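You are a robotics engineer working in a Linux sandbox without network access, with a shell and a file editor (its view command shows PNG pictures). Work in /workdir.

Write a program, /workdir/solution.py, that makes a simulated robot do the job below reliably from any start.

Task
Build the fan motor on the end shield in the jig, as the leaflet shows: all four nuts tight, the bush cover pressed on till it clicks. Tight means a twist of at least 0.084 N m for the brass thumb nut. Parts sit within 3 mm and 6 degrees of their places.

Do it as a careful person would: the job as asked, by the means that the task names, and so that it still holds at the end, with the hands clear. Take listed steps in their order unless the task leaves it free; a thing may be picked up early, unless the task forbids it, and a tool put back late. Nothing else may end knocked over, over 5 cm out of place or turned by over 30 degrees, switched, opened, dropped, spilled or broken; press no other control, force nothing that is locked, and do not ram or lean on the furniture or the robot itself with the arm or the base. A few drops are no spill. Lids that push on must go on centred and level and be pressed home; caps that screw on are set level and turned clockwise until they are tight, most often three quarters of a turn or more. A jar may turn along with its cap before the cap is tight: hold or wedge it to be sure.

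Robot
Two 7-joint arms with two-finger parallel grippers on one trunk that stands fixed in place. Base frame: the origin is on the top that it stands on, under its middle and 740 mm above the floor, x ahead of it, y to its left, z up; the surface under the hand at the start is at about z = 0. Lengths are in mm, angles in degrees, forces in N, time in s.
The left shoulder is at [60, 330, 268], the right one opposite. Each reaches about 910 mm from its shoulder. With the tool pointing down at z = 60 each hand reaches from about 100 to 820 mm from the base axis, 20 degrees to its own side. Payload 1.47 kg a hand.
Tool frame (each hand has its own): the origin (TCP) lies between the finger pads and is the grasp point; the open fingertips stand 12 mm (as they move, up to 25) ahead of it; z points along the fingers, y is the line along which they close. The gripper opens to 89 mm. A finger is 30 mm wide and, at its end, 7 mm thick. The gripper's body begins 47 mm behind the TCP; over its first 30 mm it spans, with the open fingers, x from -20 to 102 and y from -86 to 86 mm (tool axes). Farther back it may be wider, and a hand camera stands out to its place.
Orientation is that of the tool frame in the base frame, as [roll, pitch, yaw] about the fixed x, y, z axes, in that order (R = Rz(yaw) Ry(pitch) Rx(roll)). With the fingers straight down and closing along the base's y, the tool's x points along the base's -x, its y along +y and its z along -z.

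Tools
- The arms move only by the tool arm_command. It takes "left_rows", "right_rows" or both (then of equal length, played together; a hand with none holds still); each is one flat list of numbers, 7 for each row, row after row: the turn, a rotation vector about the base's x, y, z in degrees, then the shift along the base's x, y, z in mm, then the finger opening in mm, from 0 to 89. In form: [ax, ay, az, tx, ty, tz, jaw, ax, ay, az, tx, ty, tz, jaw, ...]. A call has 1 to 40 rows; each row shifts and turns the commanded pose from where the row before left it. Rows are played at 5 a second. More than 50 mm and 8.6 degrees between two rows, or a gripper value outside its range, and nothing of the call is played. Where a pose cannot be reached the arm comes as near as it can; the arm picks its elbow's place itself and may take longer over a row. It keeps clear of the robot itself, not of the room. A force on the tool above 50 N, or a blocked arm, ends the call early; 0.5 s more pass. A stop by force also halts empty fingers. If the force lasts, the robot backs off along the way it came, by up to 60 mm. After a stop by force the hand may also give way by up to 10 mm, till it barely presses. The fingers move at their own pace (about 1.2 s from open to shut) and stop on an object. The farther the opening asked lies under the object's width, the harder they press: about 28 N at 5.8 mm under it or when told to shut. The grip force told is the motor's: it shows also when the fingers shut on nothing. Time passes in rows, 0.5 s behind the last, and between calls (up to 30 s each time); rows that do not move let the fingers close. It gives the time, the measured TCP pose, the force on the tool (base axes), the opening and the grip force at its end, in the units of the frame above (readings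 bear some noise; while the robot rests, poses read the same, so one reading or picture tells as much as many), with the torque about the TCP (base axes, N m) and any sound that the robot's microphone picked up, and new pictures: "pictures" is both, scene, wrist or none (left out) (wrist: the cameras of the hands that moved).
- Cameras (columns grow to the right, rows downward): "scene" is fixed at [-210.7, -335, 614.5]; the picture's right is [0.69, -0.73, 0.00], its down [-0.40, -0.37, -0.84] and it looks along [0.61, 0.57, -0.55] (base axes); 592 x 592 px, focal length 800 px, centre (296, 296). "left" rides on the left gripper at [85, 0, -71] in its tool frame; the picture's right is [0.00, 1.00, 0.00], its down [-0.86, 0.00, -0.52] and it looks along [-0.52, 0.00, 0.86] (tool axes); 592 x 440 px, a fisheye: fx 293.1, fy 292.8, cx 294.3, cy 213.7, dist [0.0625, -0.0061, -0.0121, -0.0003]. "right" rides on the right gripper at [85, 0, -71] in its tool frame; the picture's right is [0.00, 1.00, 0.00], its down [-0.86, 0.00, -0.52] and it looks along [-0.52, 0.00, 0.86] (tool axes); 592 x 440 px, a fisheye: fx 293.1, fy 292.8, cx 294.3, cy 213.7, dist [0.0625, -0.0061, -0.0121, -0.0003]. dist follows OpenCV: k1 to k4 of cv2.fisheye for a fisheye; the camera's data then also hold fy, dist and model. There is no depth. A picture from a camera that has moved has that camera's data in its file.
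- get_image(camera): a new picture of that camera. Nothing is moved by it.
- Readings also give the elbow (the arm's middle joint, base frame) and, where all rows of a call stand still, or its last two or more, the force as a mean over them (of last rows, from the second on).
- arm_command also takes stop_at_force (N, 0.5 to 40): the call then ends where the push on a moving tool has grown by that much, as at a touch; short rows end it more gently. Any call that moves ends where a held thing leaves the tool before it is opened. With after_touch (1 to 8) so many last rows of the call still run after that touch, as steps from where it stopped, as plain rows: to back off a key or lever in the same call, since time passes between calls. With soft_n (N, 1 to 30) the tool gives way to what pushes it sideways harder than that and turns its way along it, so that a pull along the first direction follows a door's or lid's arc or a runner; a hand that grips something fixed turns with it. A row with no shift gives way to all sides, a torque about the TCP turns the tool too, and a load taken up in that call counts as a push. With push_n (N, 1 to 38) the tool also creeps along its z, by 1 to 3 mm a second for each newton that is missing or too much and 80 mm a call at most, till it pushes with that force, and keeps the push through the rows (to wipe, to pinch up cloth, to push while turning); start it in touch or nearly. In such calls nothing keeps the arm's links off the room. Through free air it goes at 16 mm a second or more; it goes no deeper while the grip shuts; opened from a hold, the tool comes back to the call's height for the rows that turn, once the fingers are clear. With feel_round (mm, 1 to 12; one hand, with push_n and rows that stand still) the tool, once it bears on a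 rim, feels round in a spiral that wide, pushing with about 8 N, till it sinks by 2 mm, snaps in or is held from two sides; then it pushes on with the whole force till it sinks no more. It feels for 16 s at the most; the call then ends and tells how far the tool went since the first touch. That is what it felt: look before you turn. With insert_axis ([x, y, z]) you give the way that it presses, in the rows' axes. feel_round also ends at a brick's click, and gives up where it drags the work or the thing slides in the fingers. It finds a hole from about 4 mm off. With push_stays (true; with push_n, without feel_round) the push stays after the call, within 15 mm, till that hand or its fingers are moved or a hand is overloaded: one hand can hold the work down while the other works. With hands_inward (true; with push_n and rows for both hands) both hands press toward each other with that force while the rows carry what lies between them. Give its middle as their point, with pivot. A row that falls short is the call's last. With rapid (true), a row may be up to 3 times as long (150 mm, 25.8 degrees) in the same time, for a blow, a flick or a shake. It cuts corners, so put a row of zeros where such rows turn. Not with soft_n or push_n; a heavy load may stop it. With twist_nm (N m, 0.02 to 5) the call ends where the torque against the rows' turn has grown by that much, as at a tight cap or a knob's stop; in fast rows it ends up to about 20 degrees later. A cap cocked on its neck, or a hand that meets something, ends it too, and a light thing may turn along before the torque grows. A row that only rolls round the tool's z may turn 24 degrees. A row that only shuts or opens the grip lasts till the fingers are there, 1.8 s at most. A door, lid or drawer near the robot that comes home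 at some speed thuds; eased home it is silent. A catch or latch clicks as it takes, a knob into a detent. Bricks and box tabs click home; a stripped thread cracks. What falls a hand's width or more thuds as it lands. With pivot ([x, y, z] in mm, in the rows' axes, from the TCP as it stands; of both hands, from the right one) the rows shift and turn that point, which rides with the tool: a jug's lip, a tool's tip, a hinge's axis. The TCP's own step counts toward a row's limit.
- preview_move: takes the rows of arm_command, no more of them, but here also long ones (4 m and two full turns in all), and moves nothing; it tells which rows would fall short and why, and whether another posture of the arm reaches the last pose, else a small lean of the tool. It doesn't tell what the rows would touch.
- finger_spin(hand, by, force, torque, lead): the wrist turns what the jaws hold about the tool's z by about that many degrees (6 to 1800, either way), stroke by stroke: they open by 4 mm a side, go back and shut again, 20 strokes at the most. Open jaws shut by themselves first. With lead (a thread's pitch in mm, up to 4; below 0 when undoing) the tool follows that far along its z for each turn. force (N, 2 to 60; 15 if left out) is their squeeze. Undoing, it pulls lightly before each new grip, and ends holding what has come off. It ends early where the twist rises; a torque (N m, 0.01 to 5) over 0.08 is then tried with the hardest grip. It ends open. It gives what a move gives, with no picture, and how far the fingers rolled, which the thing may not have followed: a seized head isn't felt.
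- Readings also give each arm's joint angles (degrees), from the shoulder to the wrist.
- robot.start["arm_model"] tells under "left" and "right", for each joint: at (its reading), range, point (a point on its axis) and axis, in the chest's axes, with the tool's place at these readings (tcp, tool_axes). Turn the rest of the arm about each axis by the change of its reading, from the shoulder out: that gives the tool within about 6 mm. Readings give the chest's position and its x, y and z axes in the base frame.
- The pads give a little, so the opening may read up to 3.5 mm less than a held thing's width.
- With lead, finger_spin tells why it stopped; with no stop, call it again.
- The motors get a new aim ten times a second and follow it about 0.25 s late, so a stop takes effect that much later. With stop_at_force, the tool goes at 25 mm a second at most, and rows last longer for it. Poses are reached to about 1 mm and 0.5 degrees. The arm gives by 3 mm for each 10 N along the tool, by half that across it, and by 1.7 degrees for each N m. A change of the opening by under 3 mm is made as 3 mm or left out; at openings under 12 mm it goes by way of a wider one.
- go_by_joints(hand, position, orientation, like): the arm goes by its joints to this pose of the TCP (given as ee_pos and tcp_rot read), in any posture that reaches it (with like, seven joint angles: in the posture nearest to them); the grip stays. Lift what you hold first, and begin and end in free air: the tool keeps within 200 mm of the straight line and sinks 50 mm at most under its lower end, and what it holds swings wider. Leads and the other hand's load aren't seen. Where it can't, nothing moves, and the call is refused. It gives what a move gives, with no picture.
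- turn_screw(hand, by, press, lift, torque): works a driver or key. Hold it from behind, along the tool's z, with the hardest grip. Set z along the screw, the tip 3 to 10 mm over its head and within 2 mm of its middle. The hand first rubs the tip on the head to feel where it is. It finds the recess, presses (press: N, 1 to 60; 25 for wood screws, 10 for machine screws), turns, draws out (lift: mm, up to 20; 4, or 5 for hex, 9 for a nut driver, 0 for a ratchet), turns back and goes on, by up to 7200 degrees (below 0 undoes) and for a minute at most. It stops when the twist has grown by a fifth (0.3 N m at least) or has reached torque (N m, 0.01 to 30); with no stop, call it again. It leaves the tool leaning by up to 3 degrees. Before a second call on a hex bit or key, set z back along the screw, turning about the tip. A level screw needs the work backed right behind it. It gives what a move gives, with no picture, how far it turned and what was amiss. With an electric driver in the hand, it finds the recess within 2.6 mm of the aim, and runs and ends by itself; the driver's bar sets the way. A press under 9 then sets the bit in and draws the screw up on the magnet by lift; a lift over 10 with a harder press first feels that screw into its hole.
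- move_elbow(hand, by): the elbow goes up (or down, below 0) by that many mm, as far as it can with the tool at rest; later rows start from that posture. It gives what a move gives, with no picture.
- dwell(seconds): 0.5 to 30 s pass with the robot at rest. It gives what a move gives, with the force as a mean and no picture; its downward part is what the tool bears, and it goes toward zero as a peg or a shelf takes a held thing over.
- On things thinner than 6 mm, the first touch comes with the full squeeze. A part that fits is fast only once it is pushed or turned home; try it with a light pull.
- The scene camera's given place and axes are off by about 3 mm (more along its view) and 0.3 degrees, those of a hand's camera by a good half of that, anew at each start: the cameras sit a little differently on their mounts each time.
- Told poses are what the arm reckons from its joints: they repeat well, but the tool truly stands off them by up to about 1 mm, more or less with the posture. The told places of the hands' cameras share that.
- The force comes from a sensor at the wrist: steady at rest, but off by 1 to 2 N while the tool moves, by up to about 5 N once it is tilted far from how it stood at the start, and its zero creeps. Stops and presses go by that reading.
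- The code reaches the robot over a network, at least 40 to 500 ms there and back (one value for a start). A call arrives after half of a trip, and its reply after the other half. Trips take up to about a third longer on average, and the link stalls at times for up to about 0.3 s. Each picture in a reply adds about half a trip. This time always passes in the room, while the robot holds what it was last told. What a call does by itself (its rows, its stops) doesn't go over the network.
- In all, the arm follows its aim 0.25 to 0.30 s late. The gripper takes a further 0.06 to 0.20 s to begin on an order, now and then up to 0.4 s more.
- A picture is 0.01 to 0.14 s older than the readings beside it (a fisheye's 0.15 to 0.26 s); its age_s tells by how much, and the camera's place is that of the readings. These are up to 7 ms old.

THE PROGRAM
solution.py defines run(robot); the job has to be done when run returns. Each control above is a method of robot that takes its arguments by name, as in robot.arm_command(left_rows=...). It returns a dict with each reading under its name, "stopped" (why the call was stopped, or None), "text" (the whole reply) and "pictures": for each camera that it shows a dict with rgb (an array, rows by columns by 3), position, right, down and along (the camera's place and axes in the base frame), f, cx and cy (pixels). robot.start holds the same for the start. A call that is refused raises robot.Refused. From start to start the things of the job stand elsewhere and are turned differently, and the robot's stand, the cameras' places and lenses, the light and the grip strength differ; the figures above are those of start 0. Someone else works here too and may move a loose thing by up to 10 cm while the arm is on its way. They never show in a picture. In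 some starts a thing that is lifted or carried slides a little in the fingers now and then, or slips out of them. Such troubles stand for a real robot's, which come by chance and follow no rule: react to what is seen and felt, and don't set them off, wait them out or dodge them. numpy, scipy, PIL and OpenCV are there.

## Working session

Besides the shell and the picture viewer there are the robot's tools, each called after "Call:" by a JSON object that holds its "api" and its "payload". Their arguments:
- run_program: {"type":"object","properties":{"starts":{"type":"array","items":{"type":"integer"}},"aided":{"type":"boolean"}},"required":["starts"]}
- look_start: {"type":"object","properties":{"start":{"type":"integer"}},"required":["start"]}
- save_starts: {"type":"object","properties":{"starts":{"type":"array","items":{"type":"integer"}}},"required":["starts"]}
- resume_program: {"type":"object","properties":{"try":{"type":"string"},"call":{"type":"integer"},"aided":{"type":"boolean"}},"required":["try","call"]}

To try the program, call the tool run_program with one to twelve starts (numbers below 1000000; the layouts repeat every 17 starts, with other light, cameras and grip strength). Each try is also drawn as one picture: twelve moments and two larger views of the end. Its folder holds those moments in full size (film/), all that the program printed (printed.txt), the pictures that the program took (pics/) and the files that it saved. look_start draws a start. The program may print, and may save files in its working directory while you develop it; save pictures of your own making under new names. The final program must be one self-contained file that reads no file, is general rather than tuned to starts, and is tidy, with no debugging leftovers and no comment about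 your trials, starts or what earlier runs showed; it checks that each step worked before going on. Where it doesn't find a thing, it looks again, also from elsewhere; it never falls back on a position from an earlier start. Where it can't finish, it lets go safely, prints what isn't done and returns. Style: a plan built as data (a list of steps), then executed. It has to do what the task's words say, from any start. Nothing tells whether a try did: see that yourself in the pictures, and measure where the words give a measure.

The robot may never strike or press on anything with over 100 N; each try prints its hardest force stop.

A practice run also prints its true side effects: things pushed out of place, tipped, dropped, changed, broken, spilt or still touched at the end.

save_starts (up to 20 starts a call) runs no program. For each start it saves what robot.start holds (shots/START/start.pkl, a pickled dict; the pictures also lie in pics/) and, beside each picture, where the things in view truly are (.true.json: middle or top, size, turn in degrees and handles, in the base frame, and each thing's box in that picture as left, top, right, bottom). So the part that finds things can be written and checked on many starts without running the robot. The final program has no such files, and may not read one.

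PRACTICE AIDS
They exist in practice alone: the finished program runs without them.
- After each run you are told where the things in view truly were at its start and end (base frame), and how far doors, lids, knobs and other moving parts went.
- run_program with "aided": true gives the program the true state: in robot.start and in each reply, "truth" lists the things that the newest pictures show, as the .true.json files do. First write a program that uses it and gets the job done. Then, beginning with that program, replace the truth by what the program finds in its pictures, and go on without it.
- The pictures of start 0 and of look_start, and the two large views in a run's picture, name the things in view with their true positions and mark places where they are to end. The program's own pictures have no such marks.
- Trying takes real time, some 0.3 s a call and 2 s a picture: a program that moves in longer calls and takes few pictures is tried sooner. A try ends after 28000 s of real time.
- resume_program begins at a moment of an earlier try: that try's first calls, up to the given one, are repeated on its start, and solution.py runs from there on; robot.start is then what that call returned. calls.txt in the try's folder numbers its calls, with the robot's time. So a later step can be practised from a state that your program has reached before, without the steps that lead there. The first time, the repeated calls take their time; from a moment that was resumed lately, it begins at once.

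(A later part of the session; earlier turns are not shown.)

```bash
cd /workdir; cat src/f_job.py
```

```text
# ---------------------------------------------------------------- the job

class Job:
    def __init__(self, robot):
        self.arms = self.left, self.right = Arm(robot, "left"), Arm(robot, "right")
        self.troubles = (Trouble, robot.Refused)
        self.bench = None
        self.last_seen = frame((300, 0, 0))
        self.vain_searches = 0

    # ------------------------------------------------------------ looking round

    def survey(self, parts):
        """Finds the jig, the leaflet and the parts."""
        shots = {arm: [] for arm in self.arms}
        self.bench = Bench(self.arms, *self.find_furniture(shots), parts)
        for arm in self.arms:
            homes = [arm.pose_at(azimuth * arm.side, 260, 340) for azimuth in range(60, -46, -15)]
            arm.home = next((pose for pose in homes if self.bench.admits(arm, pose, 88, 40)), arm.pose)
            self.park(arm)
        for arm in self.arms:
            outward = [(azimuth * arm.side, radius, 300, 0, 15)
                       for radius, azimuth in product((330, 260), range(35, -16, -10))]
            shots[arm] += self.shoot(arm, outward, 40)
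            of_jig = [shot for twist in (-90, 0, 90) for shot in self.shoot_over(arm, self.bench.motor.pose, twist)]
            arm.calibrate(of_jig, self.bench.motor)
            shots[arm] += of_jig
        views = [View(*shot, arm.mount) for arm in self.arms for shot in shots[arm]]
        nearest = min(views, key=lambda view: norm(view.tool[:3, 3] - self.bench.motor.middle))
        self.bench.motor = nearest.fit(self.bench.motor, (3, 3, 0, 0, 0, 1), [nearest.hand])[0]
        self.bench.notice(views)

    def find_furniture(self, shots):
        """The poses of the jig and the leaflet, as seen from high above. An arm stretches as it turns
        inward, which keeps its elbow off the walls."""
        for arm in (self.right, self.left):
            arm.rise(max(5, 345 - arm.pose[2, 3]), 40)
            arm.go_by_joints(arm.pose_at(-15 * arm.side, 270, 340))
        for azimuths in ((60, 15), (75, 40, 0)):
            for arm, azimuth in product(self.arms, azimuths):
                with suppress(*self.troubles):
                    arm.go_by_joints(arm.pose_at(-azimuth * arm.side, 310 + 1.5 * azimuth, 300, 0, 15))
                shots[arm].append(arm.shoot())
            views = [View(*shot, arm.mount) for arm in self.arms for shot in shots[arm]]
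            jig = find_jig(views)
            leaflet = None if jig is None else find_leaflet(views, jig)
            if leaflet is not None:
                return jig, leaflet
        raise Trouble("the jig and the leaflet are not in sight")

    def shoot(self, arm, stances, margin):
        """A shot from the first of these stances that leaves the open hand that much room, as a list."""
        for pose in (arm.pose_at(*stance) for stance in stances):
            if arm.reaches(pose, 3) and self.bench.admits(arm, pose, 88, margin) and self.can_go(arm, 88, pose):
                with suppress(*self.troubles):
                    self.travel(arm, pose, 88)
                    return [arm.shoot()]
        return []

    def shoot_over(self, arm, place, twist):
        azimuth, distance = arm.stance(place)[:2]
        radii = sorted(range(280, 581, 20), key=lambda radius: abs(radius - distance))
        return self.shoot(arm, [(azimuth, radius, 175, twist) for radius in radii], 15)

    def search_ledges(self):
        """Looks for dropped parts on the jig's plate and the rack's bar."""
        for ledge in self.bench.ledges:
            self.bench.notice([View(*shot, arm.mount) for arm, twist in product(self.arms, (-90, 0, 90))
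                               for shot in self.shoot_over(arm, frame(ledge.middle), twist)], ledge)

    def find(self, part):
        """The loose things of that kind. Where none is known, looks round the bench, the ledges and the posts."""
        bench = self.bench
        outlooks = [(arm, (azimuth, 330, 280, twist, 10)) for twist in (0, 70, -70)
                    for arm in self.arms for azimuth in range(-90 + twist // 5, 91, 36)]
        outlooks.sort(key=lambda outlook: apart(outlook[0].pose_at(*outlook[1]), self.last_seen))
        for arm, stance in outlooks:
            if bench.of_kind(part):
                break
            for shot in self.shoot(arm, [stance], 30):
                bench.notice([View(*shot, arm.mount)])
        if not bench.of_kind(part):
            self.vain_searches += 1
            self.search_ledges()
            bench.loose += [ring for ring in bench.rings if ring.part is part]
        if self.vain_searches > 2:
            raise Impasse(f"the {part.name} is not to be seen")
        return bench.of_kind(part) or self.find(part)

    # ------------------------------------------------------------ getting about

    def go(self, arm, goal):
        if arm.elbow_aside > 50:
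            arm.raise_elbow()
        with suppress(arm.robot.Refused):
            for route in self.bench.routes(arm, arm.pose, goal, arm.width, arm.hold):
                if arm.previews(arm.swing(*route), arm.jaw):
                    return arm.sweep(route)
        arm.barred.append(goal)
        raise Trouble(f"the {arm.name} arm has no clear way")

    def park(self, arm):
        if stride(arm.pose, arm.home) > 10:
            self.go(arm, arm.home)

    def make_way(self, arm):
        for other in self.arms:
            if other is not arm:
                self.park(other)

    def can_go(self, arm, opening, *goals):
        """Whether the robot says that an arm gets through these poses; the answer is kept for the last one."""
        if any(stride(goals[-1], pose) < 15 for pose in arm.allowed):
            return True
        self.make_way(arm)
        passes = arm.previews(arm.swing(*map(arm.stance, (arm.pose, *goals))), min(opening, 88))
        (arm.allowed if passes else arm.barred).append(goals[-1])
        return passes

    def travel(self, arm, goal, opening=None):
        self.make_way(arm)
        if opening and abs(opening - arm.jaw) > 1:
            arm.grip(opening)
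        self.go(arm, goal)

    # ------------------------------------------------------------ taking and setting down

    def choose(self, arms, things, step):
        for thing, move in islice(self.bench.moves(arms, things, step), 200):
            clear = above(move.grasp, move.hold)
            ways = ((raised(clear, 75), clear, move.grasp), (raised(move.release, 75), move.release))
            opening = move.hold.width + OPENING
            if self.bench.connects(thing, move) and all(self.can_go(move.arm, opening, *way) for way in ways):
                return thing, move
        raise Trouble(f"the {step.part.name} is out of reach")

    def approach(self, step):
        """Goes over a part of the kind needed, until a picture from there shows exactly where it is."""
        thing = None
        for _ in range(6):
            seen_before = thing is not None
            if not seen_before:
                thing, move = self.choose(self.arms, self.find(step.part), step)
            self.last_seen = thing.pose
            self.travel(move.arm, above(move.grasp, move.hold), move.hold.width + OPENING)
            thing = self.bench.inspect(move.arm.look(), thing)
            if thing is not None:
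                thing, move = self.choose([move.arm], [thing], step)
                if seen_before or stride(move.arm.pose, above(move.grasp, move.hold)) < 60:
                    return thing, move
        self.search_ledges()
        raise Trouble(f"the {step.part.name} is not clearly seen")

    def fetch(self, step):
        """Gets a part upright into a hand that reaches its seat, shifting it or standing it up first if need be."""
        for _ in range(8):
            thing, move = self.approach(step)
            if not self.take(thing, move):
                continue
            if move.hold.useful and thing.upright:
                return move
            self.set_down(move.arm, move.release)
        raise Trouble(f"the {step.part.name} does not come to stand")

    def take(self, thing, move):
        """Picks a thing up. A nut that turns out to be the other way round is left for another grasp."""
        arm, hold = move.arm, move.hold
        clear = above(move.grasp, hold)
        self.travel(arm, clear, hold.width + OPENING)
        try:
            if not arm.follow([move.grasp], 4, touch=5):
                raise Trouble(f"the fingers met something at the {thing.part.name}")
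            if thing.part is NUT and hold.useful and not thing.ends_known:
                nut = replace(hold.load.moved(move.grasp), ends_known=True)
                if hollowness(arm.look(), nut) > 0.3:
                    self.bench.loose[self.bench.loose.index(thing)] = nut.flipped()
                    return False
            if thing.bounds[1][2] < thing.floor + 4:
                arm.follow([raised(move.grasp, -3)], 0.7, touch=3)
                arm.rise(1.2)
            self.bench.loose.remove(thing)
            if not arm.close_on(hold):
                raise Trouble(f"the fingers did not close on the {thing.part.name}")
            off = (inv(arm.pose) @ move.grasp)[:3, 3] * (1, 0, 1)
            arm.hold = replace(arm.hold, load=hold.load.moved(frame(off)))
            return True
        finally:
            arm.follow([clear], 8)

    def check_load(self, arm):
        """Looks whether the held thing has slid down in the fingers, and returns the picture."""
        view = arm.look()
        seen, _ = view.fit(arm.load, (0.3, 0.3, 3, 0, 0, 0), [view.hand], arm.pose)
        slide = (seen.middle - arm.load.middle) @ arm.pose[:3, 2]
        if slide > 1.5:
            arm.hold = replace(arm.hold, load=arm.hold.load.moved(frame((0, 0, slide))))
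        return view

    def set_down(self, arm, release):
        self.travel(arm, raised(release, 30))
        if arm.follow([raised(release, 8)], 5, touch=4):
            arm.follow([raised(release, -3)], 0.7, touch=2)
        self.bench.loose.append(arm.let_go(OPENING).settled())
        self.last_seen = release
        arm.rise(45, 8)

    # ------------------------------------------------------------ fitting

    def fit(self, step):
        """Fetches a part and fits it. Where it does not go in, it is tried again from another side. Where it
        gets loose over the motor, it is taken anew. It is worked in if it was on its way into its seat, or is
        a bush that has landed upright, which sticks there. Else it may have toppled, and goes back to the bench."""
        move = self.fetch(step)
        arm, hold = move.arm, move.arm.hold
        arm.snapped = False
        others = [pose for pose in self.bench.seatings(arm, hold, step, 3) if turn_between(pose, move.release) > 45]
        lower = self.insert
        for release in (move.release, move.release, *others[:1], move.release):
            lowered = False
            try:
                if lowered := lower(arm, release, step):
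                    step.finish(self, arm, step)
                    break
                self.withdraw(arm)
            except self.troubles as trouble:
                if arm.hold or apart(arm.pose, release) > 50:
                    raise
                guided = lowered or step.sway or arm.pose[2, 3] - release[2, 3] < step.mouth - step.seat[2] + 3
                entered = guided and apart(arm.pose, release) < 9
                if not self.retake(arm, hold, release, step):
                    raise
                if not (entered or step.part is BUSH and stands_upright(arm.look(), arm.load)):
                    raise
                print(f"Taking it anew: {trouble}.")
                lower = self.work_in
        else:
            raise Trouble(f"the {step.part.name} does not go down into its seat")
        self.bench.build(step)
        self.withdraw(arm)

    def retake(self, arm, hold, release, step):
        """Closes the fingers over a part's seat, which centres it if it is there. Tells whether it is."""
        arm.grip(max(arm.jaw, hold.width + step.slack))
        self.withdraw(arm)
        grasp = raised(self.seated(hold, release, step), max(step.rest, 0.8 * step.drop))
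        openings = [hold.width + slack for slack in (18, 12)
                    if Body(hand_shape(round(hold.width + slack)), raised(grasp, 2)).clears(self.bench.motor, 1)]
        over = raised(grasp, max(self.bench.motor.bounds[1][2], step.mouth + step.part.height) + 45 - grasp[2, 3])
        self.travel(arm, over, max([hold.width + step.slack, *openings]))
        arm.follow([grasp], 3, touch=4)
        return arm.close_on(hold, max(hold.width - 6, 0))

    def withdraw(self, arm):
        """Rises until the fingers and what they hold are over the motor's top."""
        lowest = min(arm.pose[2, 3] - 25, arm.load.bounds[0][2] if arm.hold else np.inf)
        if lowest < self.bench.motor.bounds[1][2] + 15:
            arm.rise(self.bench.motor.bounds[1][2] + 20 - lowest, 8)

    def height(self, arm, step):
        """How far the held part's foot is over its seat."""
        return arm.load.pose[2, 3] - apply(self.bench.motor.pose, step.seat)[2]

    def seated(self, hold, near, step):
        """The hand's pose with a part in its seat, square with the jig and turned about as that pose."""
        jig = self.bench.motor.pose
        facing = bearing(near[:3, 1]) + 90
        facing -= wrap(facing - bearing(jig[:3, 0]), 90)
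        return hold.bringing(apply(jig, step.seat), facing, hold.upright_lean)

    def way_in(self, arm, release, step):
        """Looks at the motor from close by, and returns the hand's way down from where the held part first
        meets it. A part that goes over the shaft meets the shaft where that leans."""
        bench = self.bench
        self.travel(arm, bench.lookout(release, arm.hold))
        view = self.check_load(arm)
        blockers = [view.hand, arm.load]
        bench.motor, share = view.fit(bench.motor, (1.2, 1.2, 0, 0, 0, 0.5), blockers)
        if share < 0.3:
            raise Trouble("the motor is not clearly seen")
        seated = self.seated(arm.hold, release, step)
        entry, bottom = raised(seated, step.mouth - step.seat[2]), raised(seated, step.drop or -3)
        if not step.sway:
            return entry, bottom
        aside = find_tip(view, bench.motor.pose, step.sway, blockers)
        return aside @ entry, aside @ raised(entry, -4), raised(entry, -11), bottom

    def insert(self, arm, release, step):
        """Lowers the held part, feeling round where it is held up. Tells whether it has come to its seat."""
        entry, *way, bottom = self.way_in(arm, release, step)
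        arm.follow([raised(entry, arm.pose[2, 3] - entry[2, 3])])
        if not arm.follow([raised(entry, 4)], 5, touch=4):
            return False
        for reach in (*step.reaches, None):
            if arm.follow([*way, bottom], 1.5, touch=4) or self.height(arm, step) < step.rest + 1.2 or reach is None:
                break
            arm.push(step.force, reach)
            if self.height(arm, step) < step.rest + 1.2:
                break
            way = [pose for pose in way if pose[2, 3] < arm.pose[2, 3] - 3][-1:]
            if not way:
                bottom = raised(arm.pose, bottom[2, 3] - arm.pose[2, 3])
        return (self.height(arm, step) < max(step.rest, step.drop) + 2.5
                and apart(arm.pose, self.seated(arm.hold, release, step)) < 7)

    def work_in(self, arm, release, step):
        """Pushes in a part that is about its seat already, unless it is one that falls into it."""
        if not step.drop:
            arm.push(step.force, step.reaches[0])
        return True

    def release(self, arm, step):
        arm.ease()
        arm.let_go(step.slack)

    def touch_top(self, arm, step, opening):
        """Lets the part go and sets the fingertips on its top. Returns the hand's height for when it is home."""
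        self.release(arm, step)
        home = apply(self.bench.motor.pose, step.seat)[2] + step.part.height + reach_of_tips(opening)
        arm.rise(home + 9 - arm.pose[2, 3], 8)
        arm.grip(opening)
        arm.follow([raised(arm.pose, -11)], 1, touch=4)
        return home

    def pat_down(self, arm, step):
        home = self.touch_top(arm, step, 19)
        if arm.pose[2, 3] > home + 2.5:
            arm.push(10)
        if arm.pose[2, 3] > home + 2.5:
            raise Trouble(f"the {step.part.name} does not lie flat")

    def press_home(self, arm, step):
        home = self.touch_top(arm, step, 12)
        for force in (25, 38, 38):
            arm.push(force)
            if arm.pose[2, 3] < home + 1.5:
                return
        raise Trouble(f"the {step.part.name} does not go home")

    def snap_on(self, arm, step):
        self.touch_top(arm, step, 16)
        for force in (15, 25, 32, 38, 38):
            arm.push(force)
            if arm.snapped:
                return
        raise Impasse(f"the {step.part.name} does not click")

    def screw_tight(self, arm, step):
        """Spins a nut down. Where the spinning leaves the arm askew, the hand rises off the nut and comes anew."""
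        seated = self.seated(arm.hold, arm.pose, step)
        arm.hold = None
        for _ in range(8):
            stopped = arm.read(arm.robot.finger_spin(hand=arm.name, by=1800, lead=0.7, torque=0.12))["stopped"]
            arm.jaw = arm.width
            if stopped and "torque asked for" in stopped:
                return
            if arm.width < 10:
                raise Trouble(f"the {step.part.name} is not on its stud")
            if stopped or arm.elbow_aside > 60:
                grasp = raised(seated, max(arm.pose[2, 3] - seated[2, 3], 0))
                arm.grip(20)
                self.withdraw(arm)
                self.go(arm, raised(grasp, 55))
                arm.follow([grasp], 4, touch=4)
        raise Impasse(f"the {step.part.name} does not get tight")

    # ------------------------------------------------------------ when something goes wrong

    def recover(self):
        """Gets the hands clear, and sets down what they still hold."""
        for arm in self.arms:
            if stride(arm.pose, arm.home) > 10 and apart(arm.pose, self.bench.motor.pose) < 70:
                self.withdraw(arm)
            if arm.hold:
                arm.hold = replace(arm.hold, useful=False)
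                for release in islice(self.bench.settings(arm, arm.hold, arm.load), 30):
                    if self.can_go(arm, arm.hold.width + OPENING, raised(release, 60), release):
                        self.set_down(arm, release)
                        break
                else:
                    raise Trouble(f"there is no room to set down the {arm.hold.load.part.name}")

    def carry_out(self, step):
        """Fits a part, with fresh tries where something goes wrong."""
        self.vain_searches = 0
        for tries_left in reversed(range(9)):
            for arm in self.arms if tries_left % 3 == 2 else ():
                arm.allowed, arm.barred = [], []
            try:
                self.recover()
                return self.fit(step)
            except self.troubles as trouble:
                if not tries_left:
                    raise
                print(f"Trying again: {trouble}.")

    def leave(self):
        """Sets down what is still held, and parks the arms as far as they can be."""
        with suppress(*self.troubles):
            self.recover()
        for arm in self.arms:
            with suppress(*self.troubles):
                self.park(arm)


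@dataclass(frozen=True)
class Step:
    part: Part
    seat: tuple             # where its foot ends, in the jig's axes
    mouth: float            # the height of its foot when it first meets the motor
    finish: object          # what is done once it is lowered
    sway: float = 0         # how far aside the shaft's tip may lean, if it goes over the shaft
    rest: float = 0         # how far over its seat it comes to rest by itself
    drop: float = 0         # how far over its seat it is let go, where the fingers have no room
    force: float = 8        # with which it is pushed in
    slack: float = 6        # how far the fingers open
    reaches: tuple = (2.5, 3.5, 4)      # how far the hand feels round for its seat, push by push


STRAIGHT_FIRST = (0, 0, 2.5)            # for a felt ring, which feeling round may pinch to its bush

PLAN = [
    Step(CAPACITOR, (46, 0, 24), 34.5, Job.release),
    Step(BUSH, (0, 0, 25), 29, Job.press_home, force=20),
    Step(FELT, (0, 0, 29), 38, Job.pat_down, reaches=STRAIGHT_FIRST),
    Step(STATOR, (0, 0, 32), 87, Job.release),
    Step(ROTOR, (0, 0, 26.5), 73, Job.release, slack=10),
    Step(SPACER, (0, 0, 65), 126.5, Job.release, sway=3.7, drop=6),
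    Step(WASHER, (0, 0, 77), 126.5, Job.release, sway=3.7),
    Step(FRONT_SHIELD, (0, 0, 64), 109.5, Job.release, sway=3.7),
    *(Step(NUT, (*STUDS[stud], 84), 95, Job.screw_tight, rest=4.5) for stud in (0, 2, 1, 3)),
    Step(BUSH, (0, 0, 85), 126.5, Job.press_home, sway=3.7, force=20),
    Step(FELT, (0, 0, 89), 98, Job.pat_down, reaches=STRAIGHT_FIRST),
    Step(COVER, (0, 0, 84), 110, Job.snap_on, sway=1, rest=4),
    Step(COLLAR, (0, 0, 101), 126.5, Job.release, sway=1),
]


def run(robot):
    job, steps = Job(robot), list(PLAN)
    try:
        job.survey([step.part for step in steps])
        while steps:
            job.carry_out(steps[0])
            del steps[0]
    except (Impasse, *job.troubles) as trouble:
        print(f"Stopped: {trouble}. Not fitted: {', '.join(step.part.name for step in steps)}.")
    if all(arm.home is not None for arm in job.arms):
        job.leave()
```

```bash
cd /workdir; cat src/e_bench.py; cat dev/dry.py; tail -3 solution.py
```

```text
# ---------------------------------------------------------------- the bench, and ways to move about on it

WRIST = (Round(60, -60, 200),)
ELBOW = 105                 # the room that an elbow needs round it
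OPENING = 12                # how much wider than a thing the fingers come down on it


@dataclass(frozen=True, eq=False)
class Move:
    """An arm takes a thing at one pose and lets it go at another."""
    arm: Arm
    hold: Hold
    grasp: np.ndarray
    release: np.ndarray


def exists(options):
    return any(True for _ in options)


def above(grasp, hold):
    """The grasp, drawn back until the fingers are well clear of the thing."""
    return grasp @ frame((0, 0, hold.load.bounds[0][2] - 55))


class Bench:
    """Keeps track of what stands where."""

    def __init__(self, arms, jig, leaflet, parts):
        self.arms = arms
        places = ((ROBOT, np.eye(4)), (RACK + WALLS + BEYOND_BENCH, jig), (LEAFLET, leaflet))
        self.room = [Body((solid,), pose) for shape, pose in places for solid in shape]
        self.walls = Body(WALLS, jig)
        self.ledges = [Body(shape[:1], jig) for shape in (JIG, RACK)]
        self.motor = Body(JIG + REAR_SHIELD, jig)
        self.rings = [Thing(part.shape, jig @ frame(place), part) for part, place in RINGS_ON_POSTS]
        self.loose = list(self.rings)
        self.unfitted = list(parts)

    def of_kind(self, part):
        return [thing for thing in self.loose if thing.part is part]

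    def missing(self):
        parts = list(self.unfitted)
        for thing in self.loose:
            if thing.part in parts:
                parts.remove(thing.part)
        return parts

    def notice(self, views, ledge=None):
        """Forgets the things that these pictures show to be gone, and adds the missing ones that they show."""
        searches = [Search(view, [*self.room, self.motor, *self.rings], ledge) for view in views]
        self.loose = [thing for thing in self.loose if not any(search.misses(thing) for search in searches)]
        self.loose += identify(searches, self.missing(), self.loose)

    def inspect(self, view, thing):
        """Where exactly a thing is, by a picture from close by; None if it is not there."""
        self.loose.remove(thing)
        if not thing.on_post:
            self.notice([view])
        near = [new for new in self.of_kind(thing.part) if new.distance(thing.middle) < 12]
        roughly, score = examine(view, near[0] if near else thing, thing)
        if score < (0.5 if thing.on_post else 0.3):
            return None
        seen, _ = examine(view, roughly, thing)
        if seen.lying:
            seen = max(seen.twins(), key=lambda twin: twin.pose[:3, 2] @ thing.pose[:3, 2])
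        seen = replace(seen, ends_known=thing.ends_known and seen.pose[:3, 2] @ thing.pose[:3, 2] > 0.8)
        self.loose = [other for other in self.loose if other not in near[:1]] + [seen]
        return seen

    def build(self, step):
        shape = self.motor.shape + tuple(solid.shifted(*step.seat) for solid in step.part.shape)
        self.motor = Body(shape, self.motor.pose)
        self.unfitted.remove(step.part)

    def is_clear(self, movers, margin, but=None):
        bodies = [body for body in (self.motor, *self.loose, *self.room) if body is not but]
        return all(mover.clears(body, margin) for mover in movers for body in bodies)

    def admits(self, arm, pose, opening, margin, but=None):
        """Whether an arm may have its hand at that pose."""
        movers = [Body(hand_shape(round(opening)), pose)]
        wrist = apply(pose, WRIST_POINT)
        if wrist[2] < 200:
            movers.append(Body(WRIST, frame(wrist)))
        return (movers[0].bounds[0][2] > 1 and self.walls.distance(arm.elbow_at(pose)) > ELBOW
                and self.is_clear(movers, margin, but))

    def routes(self, arm, origin, goal, opening, hold, but=None):
        """Clear ways between two poses as lists of stances: up, across and down, the lowest first. They keep
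        further off things away from their ends."""
        start, end = arm.stance(origin), arm.stance(goal)

        def passable(pose):
            margin = min(12, 1.5 + 0.2 * min(apart(pose, other) + 2 * turn_between(pose, other)
                                             for other in (origin, goal)))
            loads = [hold.load.moved(pose)] if hold else []
            return (arm.stretches_to(pose) and self.admits(arm, pose, opening, margin, but)
                    and self.is_clear(loads, margin, but) and all(load.bounds[0][2] > margin for load in loads))

        def climb(stance, height, detour, low):
            azimuth, radius, z, twist, lean = stance
            bend = (azimuth, detour, z, twist, lean) if low else (azimuth, radius, max(z, height), twist, lean)
            top = (azimuth, detour or radius, max(z, height), twist, min(lean, 0) if detour is None else 0)
            return [stance, np.array(bend), np.array(top)]

        def routes_by(*manner):
            for height in range(max(60, int(min(start[2], end[2]))), 370, 25):
                stances = climb(start, height, *manner) + climb(end, height, *manner)[::-1]
                if all(arm.stretches_to(pose, 14) for pose in arm.swing(*stances[2:4])) and all(
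                        passable(pose) for pose in glide(arm.swing(*stances), 15) if stride(pose, origin) > 20):
                    yield stances

        for detour, low in ((None, False), (0, False), (250, False), (400, False), (400, True), (300, True)):
            yield from islice(routes_by(detour, low), 0, 5, 4)

    def grasps(self, arm, thing, hold, margin):
        """The clear poses in which an arm gets this hold of a thing, the least twisted first."""
        poses = [twin.pose @ inv(hold.load.pose) for twin in thing.twins()]
        for grasp in sorted(poses, key=lambda pose: abs(arm.stance(pose)[3])):
            way = glide([grasp, above(grasp, hold), raised(above(grasp, hold), 75)], 20)
            if arm.reaches(above(grasp, hold), margin) and all(
                    arm.reaches(pose, margin) and self.admits(arm, pose, hold.width + OPENING, margin, thing)
                    for pose in way):
                yield grasp

    def lookout(self, release, hold):
        """The pose over the motor from which the camera sees both the held thing and its seat."""
        rise = self.motor.bounds[1][2] + 20 - hold.load.moved(release).bounds[0][2]
        return raised(release, rise) @ frame((-hold.width / 2 - 10, 0, 0))

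    def seatings(self, arm, hold, step, margin):
        """The clear poses in which an arm has the held part in its seat."""
        jig = self.motor.pose
        poses = [hold.bringing(apply(jig, step.seat), bearing(jig[:3, 0]) + facing, 0)
                 for facing in range(0, 360, 90)]
        for release in sorted(poses, key=lambda pose: abs(arm.stance(pose)[3])):
            if abs(wrap(bearing((inv(jig) @ release @ hold.load.pose)[:3, 0]), step.part.symmetry or 1)) > 10:
                continue
            way = (release, raised(release, 50), self.lookout(release, hold))
            hand = Body(hand_shape(round(hold.width + step.slack)), raised(release, step.drop + 2))
            if hand.clears(self.motor, 0.5) and all(
                    arm.reaches(pose, margin) and self.admits(arm, pose, hold.width + OPENING, margin, self.motor)
                    for pose in way):
                yield release

    def fitters(self, step, margin):
        """The arms and holds that get a standing part into its seat."""
        ways = product(self.arms, holds(step.part.resting()[0][0], True))
        return [(arm, hold) for arm, hold in ways if exists(self.seatings(arm, hold, step, margin))]

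    def settings(self, arm, hold, thing):
        """The clear poses in which an arm sets the held thing down, tipped up if the hold allows."""
        tips = hold.useful and not thing.upright
        lean = hold.lean if not tips else hold.upright_lean if thing.part is ROTOR else 68
        twists = (60, -60, 90, -90) if tips else (0, 45, -45, 90, -90, 120, -120)
        spots = product(range(-90, 91, 8), range(400 if tips else 280, 530, 40))
        for azimuth, radius in sorted(spots, key=lambda spot: apart(arm.pose_at(*spot, 0), thing.pose)):
            spot = arm.pose_at(azimuth, radius, 0)[:3, 3]
            patch = Body((Round(hold.width / 2, 0, 150),), frame(spot))
            if not (self.is_clear([patch], 30, thing) and all(patch.clears(body, 60) for body in self.room)):
                continue
            for twist in twists:
                release = hold.bringing(spot, azimuth + twist, lean)
                release = raised(release, max(0, 1.5 - Body(hand_shape(18), release).bounds[0][2]))
                if self.is_clear([hold.load.moved(release).settled()], 20, thing) and all(
                        arm.reaches(pose, 10) and self.admits(arm, pose, hold.width + OPENING, 10, thing)
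                        for pose in (release, raised(release, 30))):
                    yield release

    def is_handy(self, thing, fitters):
        """Whether an arm can take a thing a stage further from there."""
        ways = fitters if thing.upright else product(self.arms, holds(thing, True))
        return any(exists(self.grasps(arm, thing, hold, 10)) for arm, hold in ways)

    def connects(self, thing, move):
        """Whether the arm has a clear way to a thing, and on from there with it."""
        arm, hold = move.arm, move.hold
        clear = above(move.grasp, hold)
        goal = self.lookout(move.release, hold) if hold.useful and thing.upright else raised(move.release, 30)
        return (exists(self.routes(arm, arm.pose, clear, hold.width + OPENING, None))
                and exists(self.routes(arm, clear, goal, hold.width, hold, thing)))

    def moves(self, arms, things, step):
        """The ways to get one of these things a stage nearer to its seat, the best first. Of like things,
        the one nearest to the motor is taken first, before the motor grows in its way."""
        roomy = self.fitters(step, 3)
        fitters = roomy or self.fitters(step, 2)
        if not fitters:
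            raise Trouble(f"the seat of the {step.part.name} is out of reach")
        things = sorted(things, key=lambda thing: (not thing.upright, apart(thing.pose, self.motor.pose)))
        for thing, (useful, margin) in product(things, (*product((True, False), (10, 3)), (True, 2), (False, 2))):
            ends = (thing.pose, self.motor.pose)
            handiest = sorted(arms, key=lambda arm: sum(abs(arm.stance(pose)[1] - 400) for pose in ends))
            for hold, arm in product(holds(thing, useful, cramped=margin < 3), handiest):
                for grasp in islice(self.grasps(arm, thing, hold, margin), 2):
                    if useful and thing.upright:
                        releases = self.seatings(arm, hold, step, margin if roomy else 2)
                    else:
                        releases = (release for release in self.settings(arm, hold, thing)
                                    if self.is_handy(hold.load.moved(release).settled(), fitters))
                    for release in islice(releases, 4):
                        yield thing, Move(arm, hold, grasp, release)
                        if not arm.reaches(grasp, margin):
                            break
import sys; exec(open('/workdir/dev/T.py').read())
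import kin; _m=pickle.load(open('/workdir/shots/0/start.pkl','rb'))['arm_model']; KIN={h:kin.Kin(_m[h]) for h in ('left','right')}
class Fake:
    Refused=OSError
    def __init__(s):
        s.P={'left':hand_pose((321,260,340),-15),'right':hand_pose((321,-260,340),15)}; s.w={'left':88,'right':88}; s.n=0; s.start=s.reply()
    def reply(s):
        o={'stopped':None,'text':''}
        for h,T in s.P.items():
            o[h+'_ee_pos']=T[:3,3]; o[h+'_tcp_rot']=Rotation.from_matrix(T[:3,:3]).as_euler('xyz',degrees=True); o[h+'_width']=s.w[h]; o[h+'_joint angles']=[0]*7; o[h+'_finger_force']=5; o[h+'_contact_force']=[0,0,0]; o[h+'_elbow']=np.array([60,330 if h=='left' else -330,500])
        return o
    def arm_command(s,left_rows=None,right_rows=None,**k):
        h='left' if left_rows else 'right'; R=np.reshape(left_rows or right_rows,(-1,7)); assert len(R)<=40
        for r in R:
            assert norm(r[:3])<8.6 and norm(r[3:6])<50
            T=s.P[h].copy(); T[:3,:3]=frame(turn=r[:3])[:3,:3]@T[:3,:3]; T[:3,3]+=r[3:6]; s.P[h]=T; s.n+=1
        s.w[h]=max(R[-1,6],s.held); return s.reply()
    held=0; hops=0; worst=(0,); lim=np.zeros(7); j6=(180,0); gap=(99,)
    def go_by_joints(s,hand,position,orientation,like):
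        T=frame(position,Rotation.from_euler('xyz',orientation,degrees=True).as_rotvec(degrees=True)); arm=s.job.arms[hand=='right']
        q0,q1=np.array(arm.posture(s.P[hand])),np.array(like); K=KIN[hand]; M=K.fk(q1)[0]
        if stride(M,T)>8: print('IK off',round(stride(M,T)),arm.stance(T).round(),q1.round())
        a,b=arm.stance(s.P[hand].copy()),arm.stance(T); A0=K.fk(q0)[0]
        for u in (.25,.5,.75):
            Q=K.fk(q0+(q1-q0)*u)[0]; N=arm.pose_at(*(a+(b-a)*u)); d=max(norm(apply(Q,p)-apply(N,p)) for p in [(0,0,25),(110,0,-80)])
            s.worst=max(s.worst,(round(d),a.round().tolist(),b.round().tolist()))
            for m in (0,3,6):
                if not s.job.bench.admits(arm,Q,arm.width,m) or arm.hold and not s.job.bench.is_clear([arm.hold.load.moved(Q)],m): s.gap=min(s.gap,(m,a.round().tolist(),b.round().tolist())); break
        s.lim=np.maximum(s.lim,abs(q1)); s.j6=min(s.j6[0],q1[5]),max(s.j6[1],q1[5]); s.hops+=1; s.P[hand]=T; return s.reply()
    def preview_move(s,**k): return {'text':'ok'}
def dry(L):
    r=Fake(); job=r.job=Job(r); j=TR.jig(L); J=frame((*j[:2],0),(0,0,j[2]))
    b=job.bench=Bench(job.arms,J,leaflet_true(L),[s.part for s in PLAN])
    b.loose+=[t for t in tthings(TR.things(L)) if not t.on_post]
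    b.loose=[t.settled() if not t.on_post else t for t in b.loose]
    if b.missing(): print('missing',[p.name for p in b.missing()])
    for a in job.arms:
        a.home=next(p for p in [a.pose_at(az*a.side,260,340) for az in range(60,-46,-15)] if b.admits(a,p,88,40)); job.park(a)
    out=[f'L{L} homes %d %d'%tuple(a.stance(a.home)[0] for a in job.arms)]
    Arm.look=lambda s:None; b.inspect=lambda v,t:t; job.check_load=lambda a:None
    global hollowness
    hollowness=lambda v,n: FLIP and n.lying
    take=job.take
    def tk(t,m):
        r.held=m.hold.width; ok=take(t,m); g=m.arm.stance(m.grasp); e=m.arm.stance(m.release)
        if ok and (V or not(m.hold.useful and (t.upright or t.part is NUT))): out.append(f"{t.part.name[:5]} {m.arm.name[0]} {'use' if m.hold.useful else 'SHIFT'} {g.round().astype(int).tolist()}>{e.round().astype(int).tolist()}")
        return ok
    job.take=tk
    t0=time.process_time()
    for st in PLAN:
        try:
            if not any(t.part is st.part for t in b.loose): raise Trouble('none')
            m=job.fetch(st); a=m.arm
            job.travel(a,b.lookout(m.release,a.hold)); a.follow([raised(m.release,a.pose[2,3]-m.release[2,3]),m.release]); a.let_go(st.slack); b.build(st); job.withdraw(a)
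        except Trouble as e:
            out.append(f'!! {st.part.name}: {e}'); b.build(st)
            for a in job.arms: a.hold=None; r.P[a.name]=a.home; a.read(r.reply())
    print(('\n   ' if V else ' | ').join(out),'| cpu %.0f rows %d hops %d'%(time.process_time()-t0,r.n,r.hops),*(['\n     dev',r.worst,'gap',r.gap,'lim',r.lim.round(),np.round(r.j6)] if os.environ.get('K') else []),flush=True)
V=int(os.environ.get('V',0)); FLIP=bool(int(os.environ.get('FLIP',0)))
for L in map(int,sys.argv[1:]): dry(L)
    _wrapped(robot)
    raise SystemError('end of probe')
```

```bash
cd /workdir; cat src/d_arm.py; diff dev/src_046/d_arm.py src/d_arm.py
```

```text
# ---------------------------------------------------------------- the arms

GIVE = 0.25                 # about how far an arm gives, in mm for each newton


@dataclass(frozen=True, eq=False)
class Hold:
    """A thing in the fingers."""
    load: Thing             # in tool axes
    width: float
    lean: float             # of the hand, when the thing is as it was found
    useful: bool            # it can be fitted or stood up from this hold, not only shifted

    @property
    def upright_lean(self):
        axis = self.load.pose[:3, 2]
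        return bearing((-axis[2], axis[0]))

    def bringing(self, place, facing, lean):
        """The hand's pose with the thing's foot over a place, and its lowest point at that height."""
        turned = hand_pose((0, 0, 0), facing, lean)
        thing = self.load.moved(turned)
        return frame(np.subtract(place, (*thing.pose[:2, 3], thing.bounds[0][2]))) @ turned


def hold_of(thing, piece, turn, lean, aside, depth, useful, cramped):
    """The hold on a piece of a thing, with the hand turned so far from its long way, and the piece so far from
    the pads' middle line and their end. The pads stay clear of the floor, which may leave the hold shallow."""
    bulk = wireframe(piece)
    height = thing.part.grip + depth if thing.upright else (bulk[:, 2].min() + bulk[:, 2].max()) / 2
    way = thing.pose[:3, 2 if thing.lying else 1]
    hand = hand_pose(apply(thing.pose, (0, 0, height)), bearing(way) + turn, lean)
    width = np.ptp(apply(inv(hand) @ thing.pose, bulk)[:, 1])
    tips = reach_of_tips(width)
    hand = hand @ frame((-aside, 0, depth - tips))
    lift = max(0, thing.floor + 2.1 - apply(hand, [(-15, 0, tips), (15, 0, tips)])[:, 2].min())
    load = thing.moved(inv(raised(hand, lift)))
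    most = 8.3 if thing.lying and not aside else 4.3 if cramped else 2.8
    return Hold(load, width, lean, useful) if np.ptp(load.points[:, 1]) < 70 and (useful or lift < most) else None


def holds(thing, useful, cramped=False):
    """Ways to take a thing as it rests, the handiest first. In a cramped spot it may be held less deep,
    a small one that lies on its side across its corners, and a lying rotor by its shaft. On a ledge
    a thing may lean, so it is only shifted from there."""
    if useful and thing.floor:
        return []
    turns = (0, 180, 90, 270) if thing.lying else (0, 90) if thing.part.symmetry == 180 else (0,)
    if cramped and thing.lying and thing.part.height < 20:
        turns += (45, 135, 225, 315)
    if not useful:
        leans = sorted(range(-40, 51, 10), key=abs)
        asides = (0, -5, 5, -10.5, 10.5) if cramped else (0, -10.5, 10.5)
        ways = [(turn, lean, aside, 5) for lean in leans for turn in turns
                for aside in sorted(asides, key=lambda aside: abs(aside + 0.4 * lean))]
    elif thing.upright:
        ways = [(turn, 0, 0, 0) for turn in turns]
    elif thing.lying or thing.part is NUT:
        ways = [(0, -20, 0, 8) if thing.part is ROTOR else (0, 0, -11, 8)]
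    else:
        ways = [(0, -25, 0, 8)]
    piece = thing.shape if thing.part is not ROTOR else LONG_END if thing.upright else thing.shape[:1]
    options = [(piece, *way) for way in ways]
    if thing.part is ROTOR and thing.lying and cramped and not useful:
        options += [(LONG_END, turn, lean, aside, depth) for turn, lean, aside, depth in ways if abs(lean) <= 30]
    return [hold for option in options if (hold := hold_of(thing, *option, useful, cramped))]


class Arm:
    """A stance of an arm is the azimuth and the radius of the TCP from the arm's base, its height,
    the twist of the hand from that azimuth, and the hand's lean. Its pose is the one measured;
    its aim is the one commanded, from which rows count."""

    def __init__(self, robot, name):
        self.robot, self.name = robot, name
        self.side = 1 if name == "left" else -1
        self.base = np.array([60, 330 * self.side, 0])
        self.mount = CAMERA
        self.home = None
        self.hold = None
        self.jaw = 88
        self.zero = (0, 0, 0)   # what the force sensor read at the last picture, touching nothing
        self.snapped = False    # a snap has been heard since this was last cleared
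        self.allowed = []       # poses that the robot has said that the arm reaches
        self.barred = []        # poses that the arm has turned out not to reach
        self.read(robot.start)

    def read(self, reply):
        turn = Rotation.from_euler("xyz", reply[f"{self.name}_tcp_rot"], degrees=True)
        self.pose = self.aim = frame(reply[f"{self.name}_ee_pos"], turn.as_rotvec(degrees=True))
        self.width = reply[f"{self.name}_width"]
        self.squeeze = reply[f"{self.name}_finger_force"]
        self.joints = reply[f"{self.name}_joint angles"]
        self.elbow = reply[f"{self.name}_elbow"]
        self.force = np.array(reply[f"{self.name}_contact_force"])
        self.snapped |= "snap" in str(reply.get("heard"))
        return reply

    @property
    def load(self):
        return self.hold.load.moved(self.pose)

    @property
    def elbow_aside(self):
        """How far the elbow stands out of the upright plane through the shoulder and the wrist."""
        return abs(np.cross(unit((apply(self.pose, WRIST_POINT) - self.base) * (1, 1, 0)), self.elbow - self.base)[2])

    def pose_at(self, azimuth, radius, height, twist=0, lean=0):
        return hand_pose(self.base + radius * heading(azimuth) + (0, 0, height), azimuth + twist, lean)

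    def stance(self, pose):
        way = pose[:3, 3] - self.base
        twist = wrap(bearing(pose[:3, 1]) + 90 - bearing(way))
        if pose is self.pose:
            twist += 360 * round((self.side * self.joints[6] - twist) / 360)
        return np.array([bearing(way), norm(way[:2]), way[2], twist, bearing((-pose[2, 2], pose[2, 0]))])

    def swing(self, *stances):
        """Poses along the way through these stances."""
        return [self.pose_at(*stance) for start, end in pairwise(stances) for stance in np.linspace(start, end, 12)]

    def stretches_to(self, pose, margin=0):
        to_shoulder = apply(inv(pose), self.base + SHOULDER) - WRIST_POINT
        span = np.hypot(norm(to_shoulder[:2]) - CRANK, to_shoulder[2])
        return apply(pose, WRIST_POINT)[2] > 85 and 104 + 3 * margin < span < 635

    def reaches(self, pose, margin):
        azimuth, _, _, twist, _ = self.stance(pose)
        behind_post = any(x < 50 and y * self.side < 0 for x, y, _ in apply(pose, [(0, 0, 0), WRIST_POINT]))
        from_other_base = apply(pose, [WRIST_POINT, CAMERA[:3, 3]]) - self.base * (1, -1, 1)
        return (abs(azimuth) < 170 and abs(twist) <= 145 - 2 * margin and not behind_post
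                and norm(from_other_base[:, :2], axis=1).min() > min(130 * margin - 195, 210)
                and self.stretches_to(pose, margin) and all(stride(pose, other) > 5 for other in self.barred))

    def posture(self, pose):
        """The joint angles that give a pose with the elbow straight up."""
        tool = pose[:3, [2, 1, 0]] * (1, -1, 1)
        wrist = apply(pose, WRIST_POINT) - self.base - SHOULDER
        ahead = wrist
        for _ in range(10):
            point = wrist - CRANK * unit(ahead - tool[:, 0] * (ahead @ tool[:, 0]))
            azimuth, slope, span = bearing(point), bearing((norm(point[:2]), point[2])), norm(point)
            upper = slope + corner(UPPER_ARM, span, FOREARM) + 10.2
            lower = slope - corner(FOREARM, span, UPPER_ARM) - 12.7
            forearm = Rotation.from_euler("ZY", (azimuth, -lower), degrees=True).as_matrix()
            ahead = forearm[:, 0]
        roll, bend, spin = Rotation.from_matrix(forearm.T @ tool).as_euler("XYX", degrees=True)
        return [-self.side * azimuth, 90 - upper, 0, upper - lower, -self.side * roll, bend, -self.side * spin]

    def elbow_at(self, pose):
        """About where the elbow stands when it is straight up."""
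        wrist = apply(pose, WRIST_POINT) - self.base - SHOULDER
        span = norm(wrist[:2]) - CRANK, wrist[2]
        ahead, up, _ = UPPER_ARM * heading(bearing(span) + corner(UPPER_ARM, norm(span), FOREARM))
        return self.base + SHOULDER + ahead * heading(bearing(wrist)) + (0, 0, up)

    def rows(self, poses, opening):
        """The argument that takes this arm through the poses."""
        rows = [[*Rotation.from_matrix(end[:3, :3] @ start[:3, :3].T).as_rotvec(degrees=True),
                 *(end - start)[:3, 3], opening] for start, end in pairwise([self.aim, *poses])]
        return {f"{self.name}_rows": np.round(rows, 3).ravel().tolist()}

    def previews(self, poses, opening):
        """Whether the robot says that it can go through these poses."""
        picks = np.linspace(0, len(poses) - 1, min(len(poses), 40)).round().astype(int)
        reply = self.robot.preview_move(**self.rows([poses[pick] for pick in picks], opening))
        return "fall short" not in reply["text"]

    def check(self, reply):
        """Reads a move's reply, and finds out whether the held thing has slipped: out of the fingers,
        or so far down that they have caught a narrower piece of it."""
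        self.read(reply)
        if self.hold and (self.width < self.hold.width - 5 or self.squeeze < 0.3):
            load, caught = self.hold.load, self.width > 10 and self.squeeze > 10
            self.hold = replace(self.hold, load=load.moved(frame((0, 0, 15))), width=self.width) if caught else None
            raise Trouble(f"the {load.part.name} has slipped")
        return reply

    def play(self, poses, **options):
        reply = self.check(self.robot.arm_command(**self.rows(poses, self.jaw), **options))
        if not reply["stopped"] and "push_n" not in options and stride(self.pose, poses[-1]) < 2.5:
            self.aim = poses[-1]
        return reply

    def rest(self, rows, **options):
        return self.play([self.aim] * rows, **options)

    def push(self, force, reach=0):
        """Pushes along the tool, feeling round for a hole within that reach."""
        if reach:
            self.rest(3, push_n=force, feel_round=reach)
        else:
            self.rest(6, push_n=force)

    def ease(self):
        """Gives way until nothing pushes the hand up or aside, so that it does not spring off as it lets go."""
        for _ in range(8):
            push = np.maximum(self.force - self.zero, (-np.inf, -np.inf, 0))
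            if norm(push) < 1.5:
                return
            self.check(self.robot.arm_command(**self.rows([frame(GIVE * push) @ self.aim], self.jaw)))

    def follow(self, poses, step=40, touch=None):
        """Goes along the poses. Tells whether it came to their end without a touch of that force."""
        options = {"stop_at_force": touch} if touch else {}
        for _ in range(5):
            poses = glide([self.aim, *poses], step)[1:]
            stopped = self.play(poses[:40], **options)["stopped"]
            if stopped and "left the tool" not in stopped:
                if touch:
                    return False
                raise Trouble(f"the {self.name} arm was stopped: {stopped}")
            if not stopped and len(poses) <= 40 and stride(self.pose, poses[-1]) < 5:
                return True
            poses = poses[np.argmin([stride(self.pose, pose) for pose in poses[:40]]):]
        self.barred.append(poses[-1])
        raise Trouble(f"the {self.name} arm does not get there")

    def rise(self, height, step=15):
        self.follow([raised(self.aim, height)], step)

    def grip(self, opening):
        self.jaw = min(opening, 88)
        self.rest(1)

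    def close(self, opening):
        """Shuts the fingers on a thing, and waits until they are at rest."""
        self.grip(opening)
        for _ in range(5):
            before = self.width
            self.rest(3)
            if abs(self.width - before) < 0.7:
                return

    def close_on(self, hold, opening=0):
        """Takes that hold, if the fingers come to rest on a thing of its width. If not, they open again.
        A felt ring's rim is held lightly, as a hard squeeze pinches it to what it sits round."""
        before = self.jaw
        by_rim = hold.load.part is FELT and hold.width > 2 * FELT.height
        opening, hardest = (hold.width - 2.2, 17) if by_rim else (opening, np.inf)
        self.close(opening)
        least = hold.width - 4.5 if hold.useful else 0.55 * hold.width
        if least < self.width < hold.width + 2.5 and 0.3 < self.squeeze < hardest:
            self.hold = replace(hold, width=min(hold.width, self.width + 2))
        else:
            self.grip(before)
        return self.hold is not None

    def let_go(self, slack):
        thing, width, self.hold = self.load, self.hold.width, None
        self.grip(width + slack)
        return thing

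    def raise_elbow(self):
        self.check(self.robot.move_elbow(hand=self.name, by=200))

    def go_by_joints(self, pose):
        orientation = Rotation.from_matrix(pose[:3, :3]).as_euler("xyz", degrees=True)
        reply = self.check(self.robot.go_by_joints(hand=self.name, position=pose[:3, 3].tolist(),
                                                   orientation=orientation.tolist(), like=self.posture(pose)))
        if stride(self.pose, pose) > 15:
            raise Trouble(f"the {self.name} arm was stopped: {reply['stopped']}")
        if stride(self.pose, pose) < 2.5:
            self.aim = pose

    def sweep(self, stances):
        """Goes through the stances. Where the hand turns, it goes by the joints, so that the elbow stays up,
        in hops short enough to keep to the way."""
        for start, end in pairwise(stances):
            azimuth, radius, height, twist, lean = abs(end - start)
            if azimuth + twist + lean > 12:
                leaning = max(abs(start[4]), abs(end[4]))
                hops = max(azimuth / 60, np.hypot(radius, height) / 130, twist * leaning / 1700, lean / 20)
                for stance in np.linspace(start, end, int(hops) + 2)[1:]:
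                    self.go_by_joints(self.pose_at(*stance))
            elif stride(self.pose, self.pose_at(*end)) > 2:
                self.follow([self.pose_at(*end)])

    def shoot(self):
        picture = self.rest(2, pictures="wrist")["pictures"][self.name]
        self.zero = self.force
        return picture, self.pose, self.width

    def look(self):
        return View(*self.shoot(), self.mount)

    def calibrate(self, shots, jig):
        """Finds how the camera sits on its mount: what that is off by shifts the jig another way in each shot."""
        for spread in (4, 3, 1.5):
            effects, shifts = [0.05 * np.eye(5)], [np.zeros(5)]
            for view in (View(*shot, self.mount) for shot in shots):
                seen, share = view.fit(jig, (spread, spread, spread, 0, 0, 1), [view.hand])
                effects.append(share ** 2 * np.c_[view.tool[:3, :3], np.eye(3, 2)])
                shifts.append(share ** 2 * (seen.pose - jig.pose)[:3, 3])
            error = np.linalg.lstsq(np.vstack(effects), np.concatenate(shifts), rcond=None)[0]
            self.mount, jig = frame(-error[:3]) @ self.mount, jig.moved(frame((*error[3:], 0)))
28c28
<     the pads' middle line and their end. The pads stay clear of the bench, which may leave the hold shallow."""
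---
>     the pads' middle line and their end. The pads stay clear of the floor, which may leave the hold shallow."""
36c36
<     lift = max(0, 1.8 - apply(hand, [(-15, 0, tips), (15, 0, tips)])[:, 2].min())
---
>     lift = max(0, thing.floor + 2.1 - apply(hand, [(-15, 0, tips), (15, 0, tips)])[:, 2].min())
38c38
<     most = 8 if thing.lying and not aside else 4 if cramped else 2.5
---
>     most = 8.3 if thing.lying and not aside else 4.3 if cramped else 2.8
44c44,47
<     a small one that lies on its side across its corners, and a lying rotor by its shaft."""
---
>     a small one that lies on its side across its corners, and a lying rotor by its shaft. On a ledge
>     a thing may lean, so it is only shifted from there."""
>     if useful and thing.floor:
>         return []
55c58
<     else:
---
>     elif thing.lying or thing.part is NUT:
56a60,61
>     else:
>         ways = [(0, -25, 0, 8)]
```

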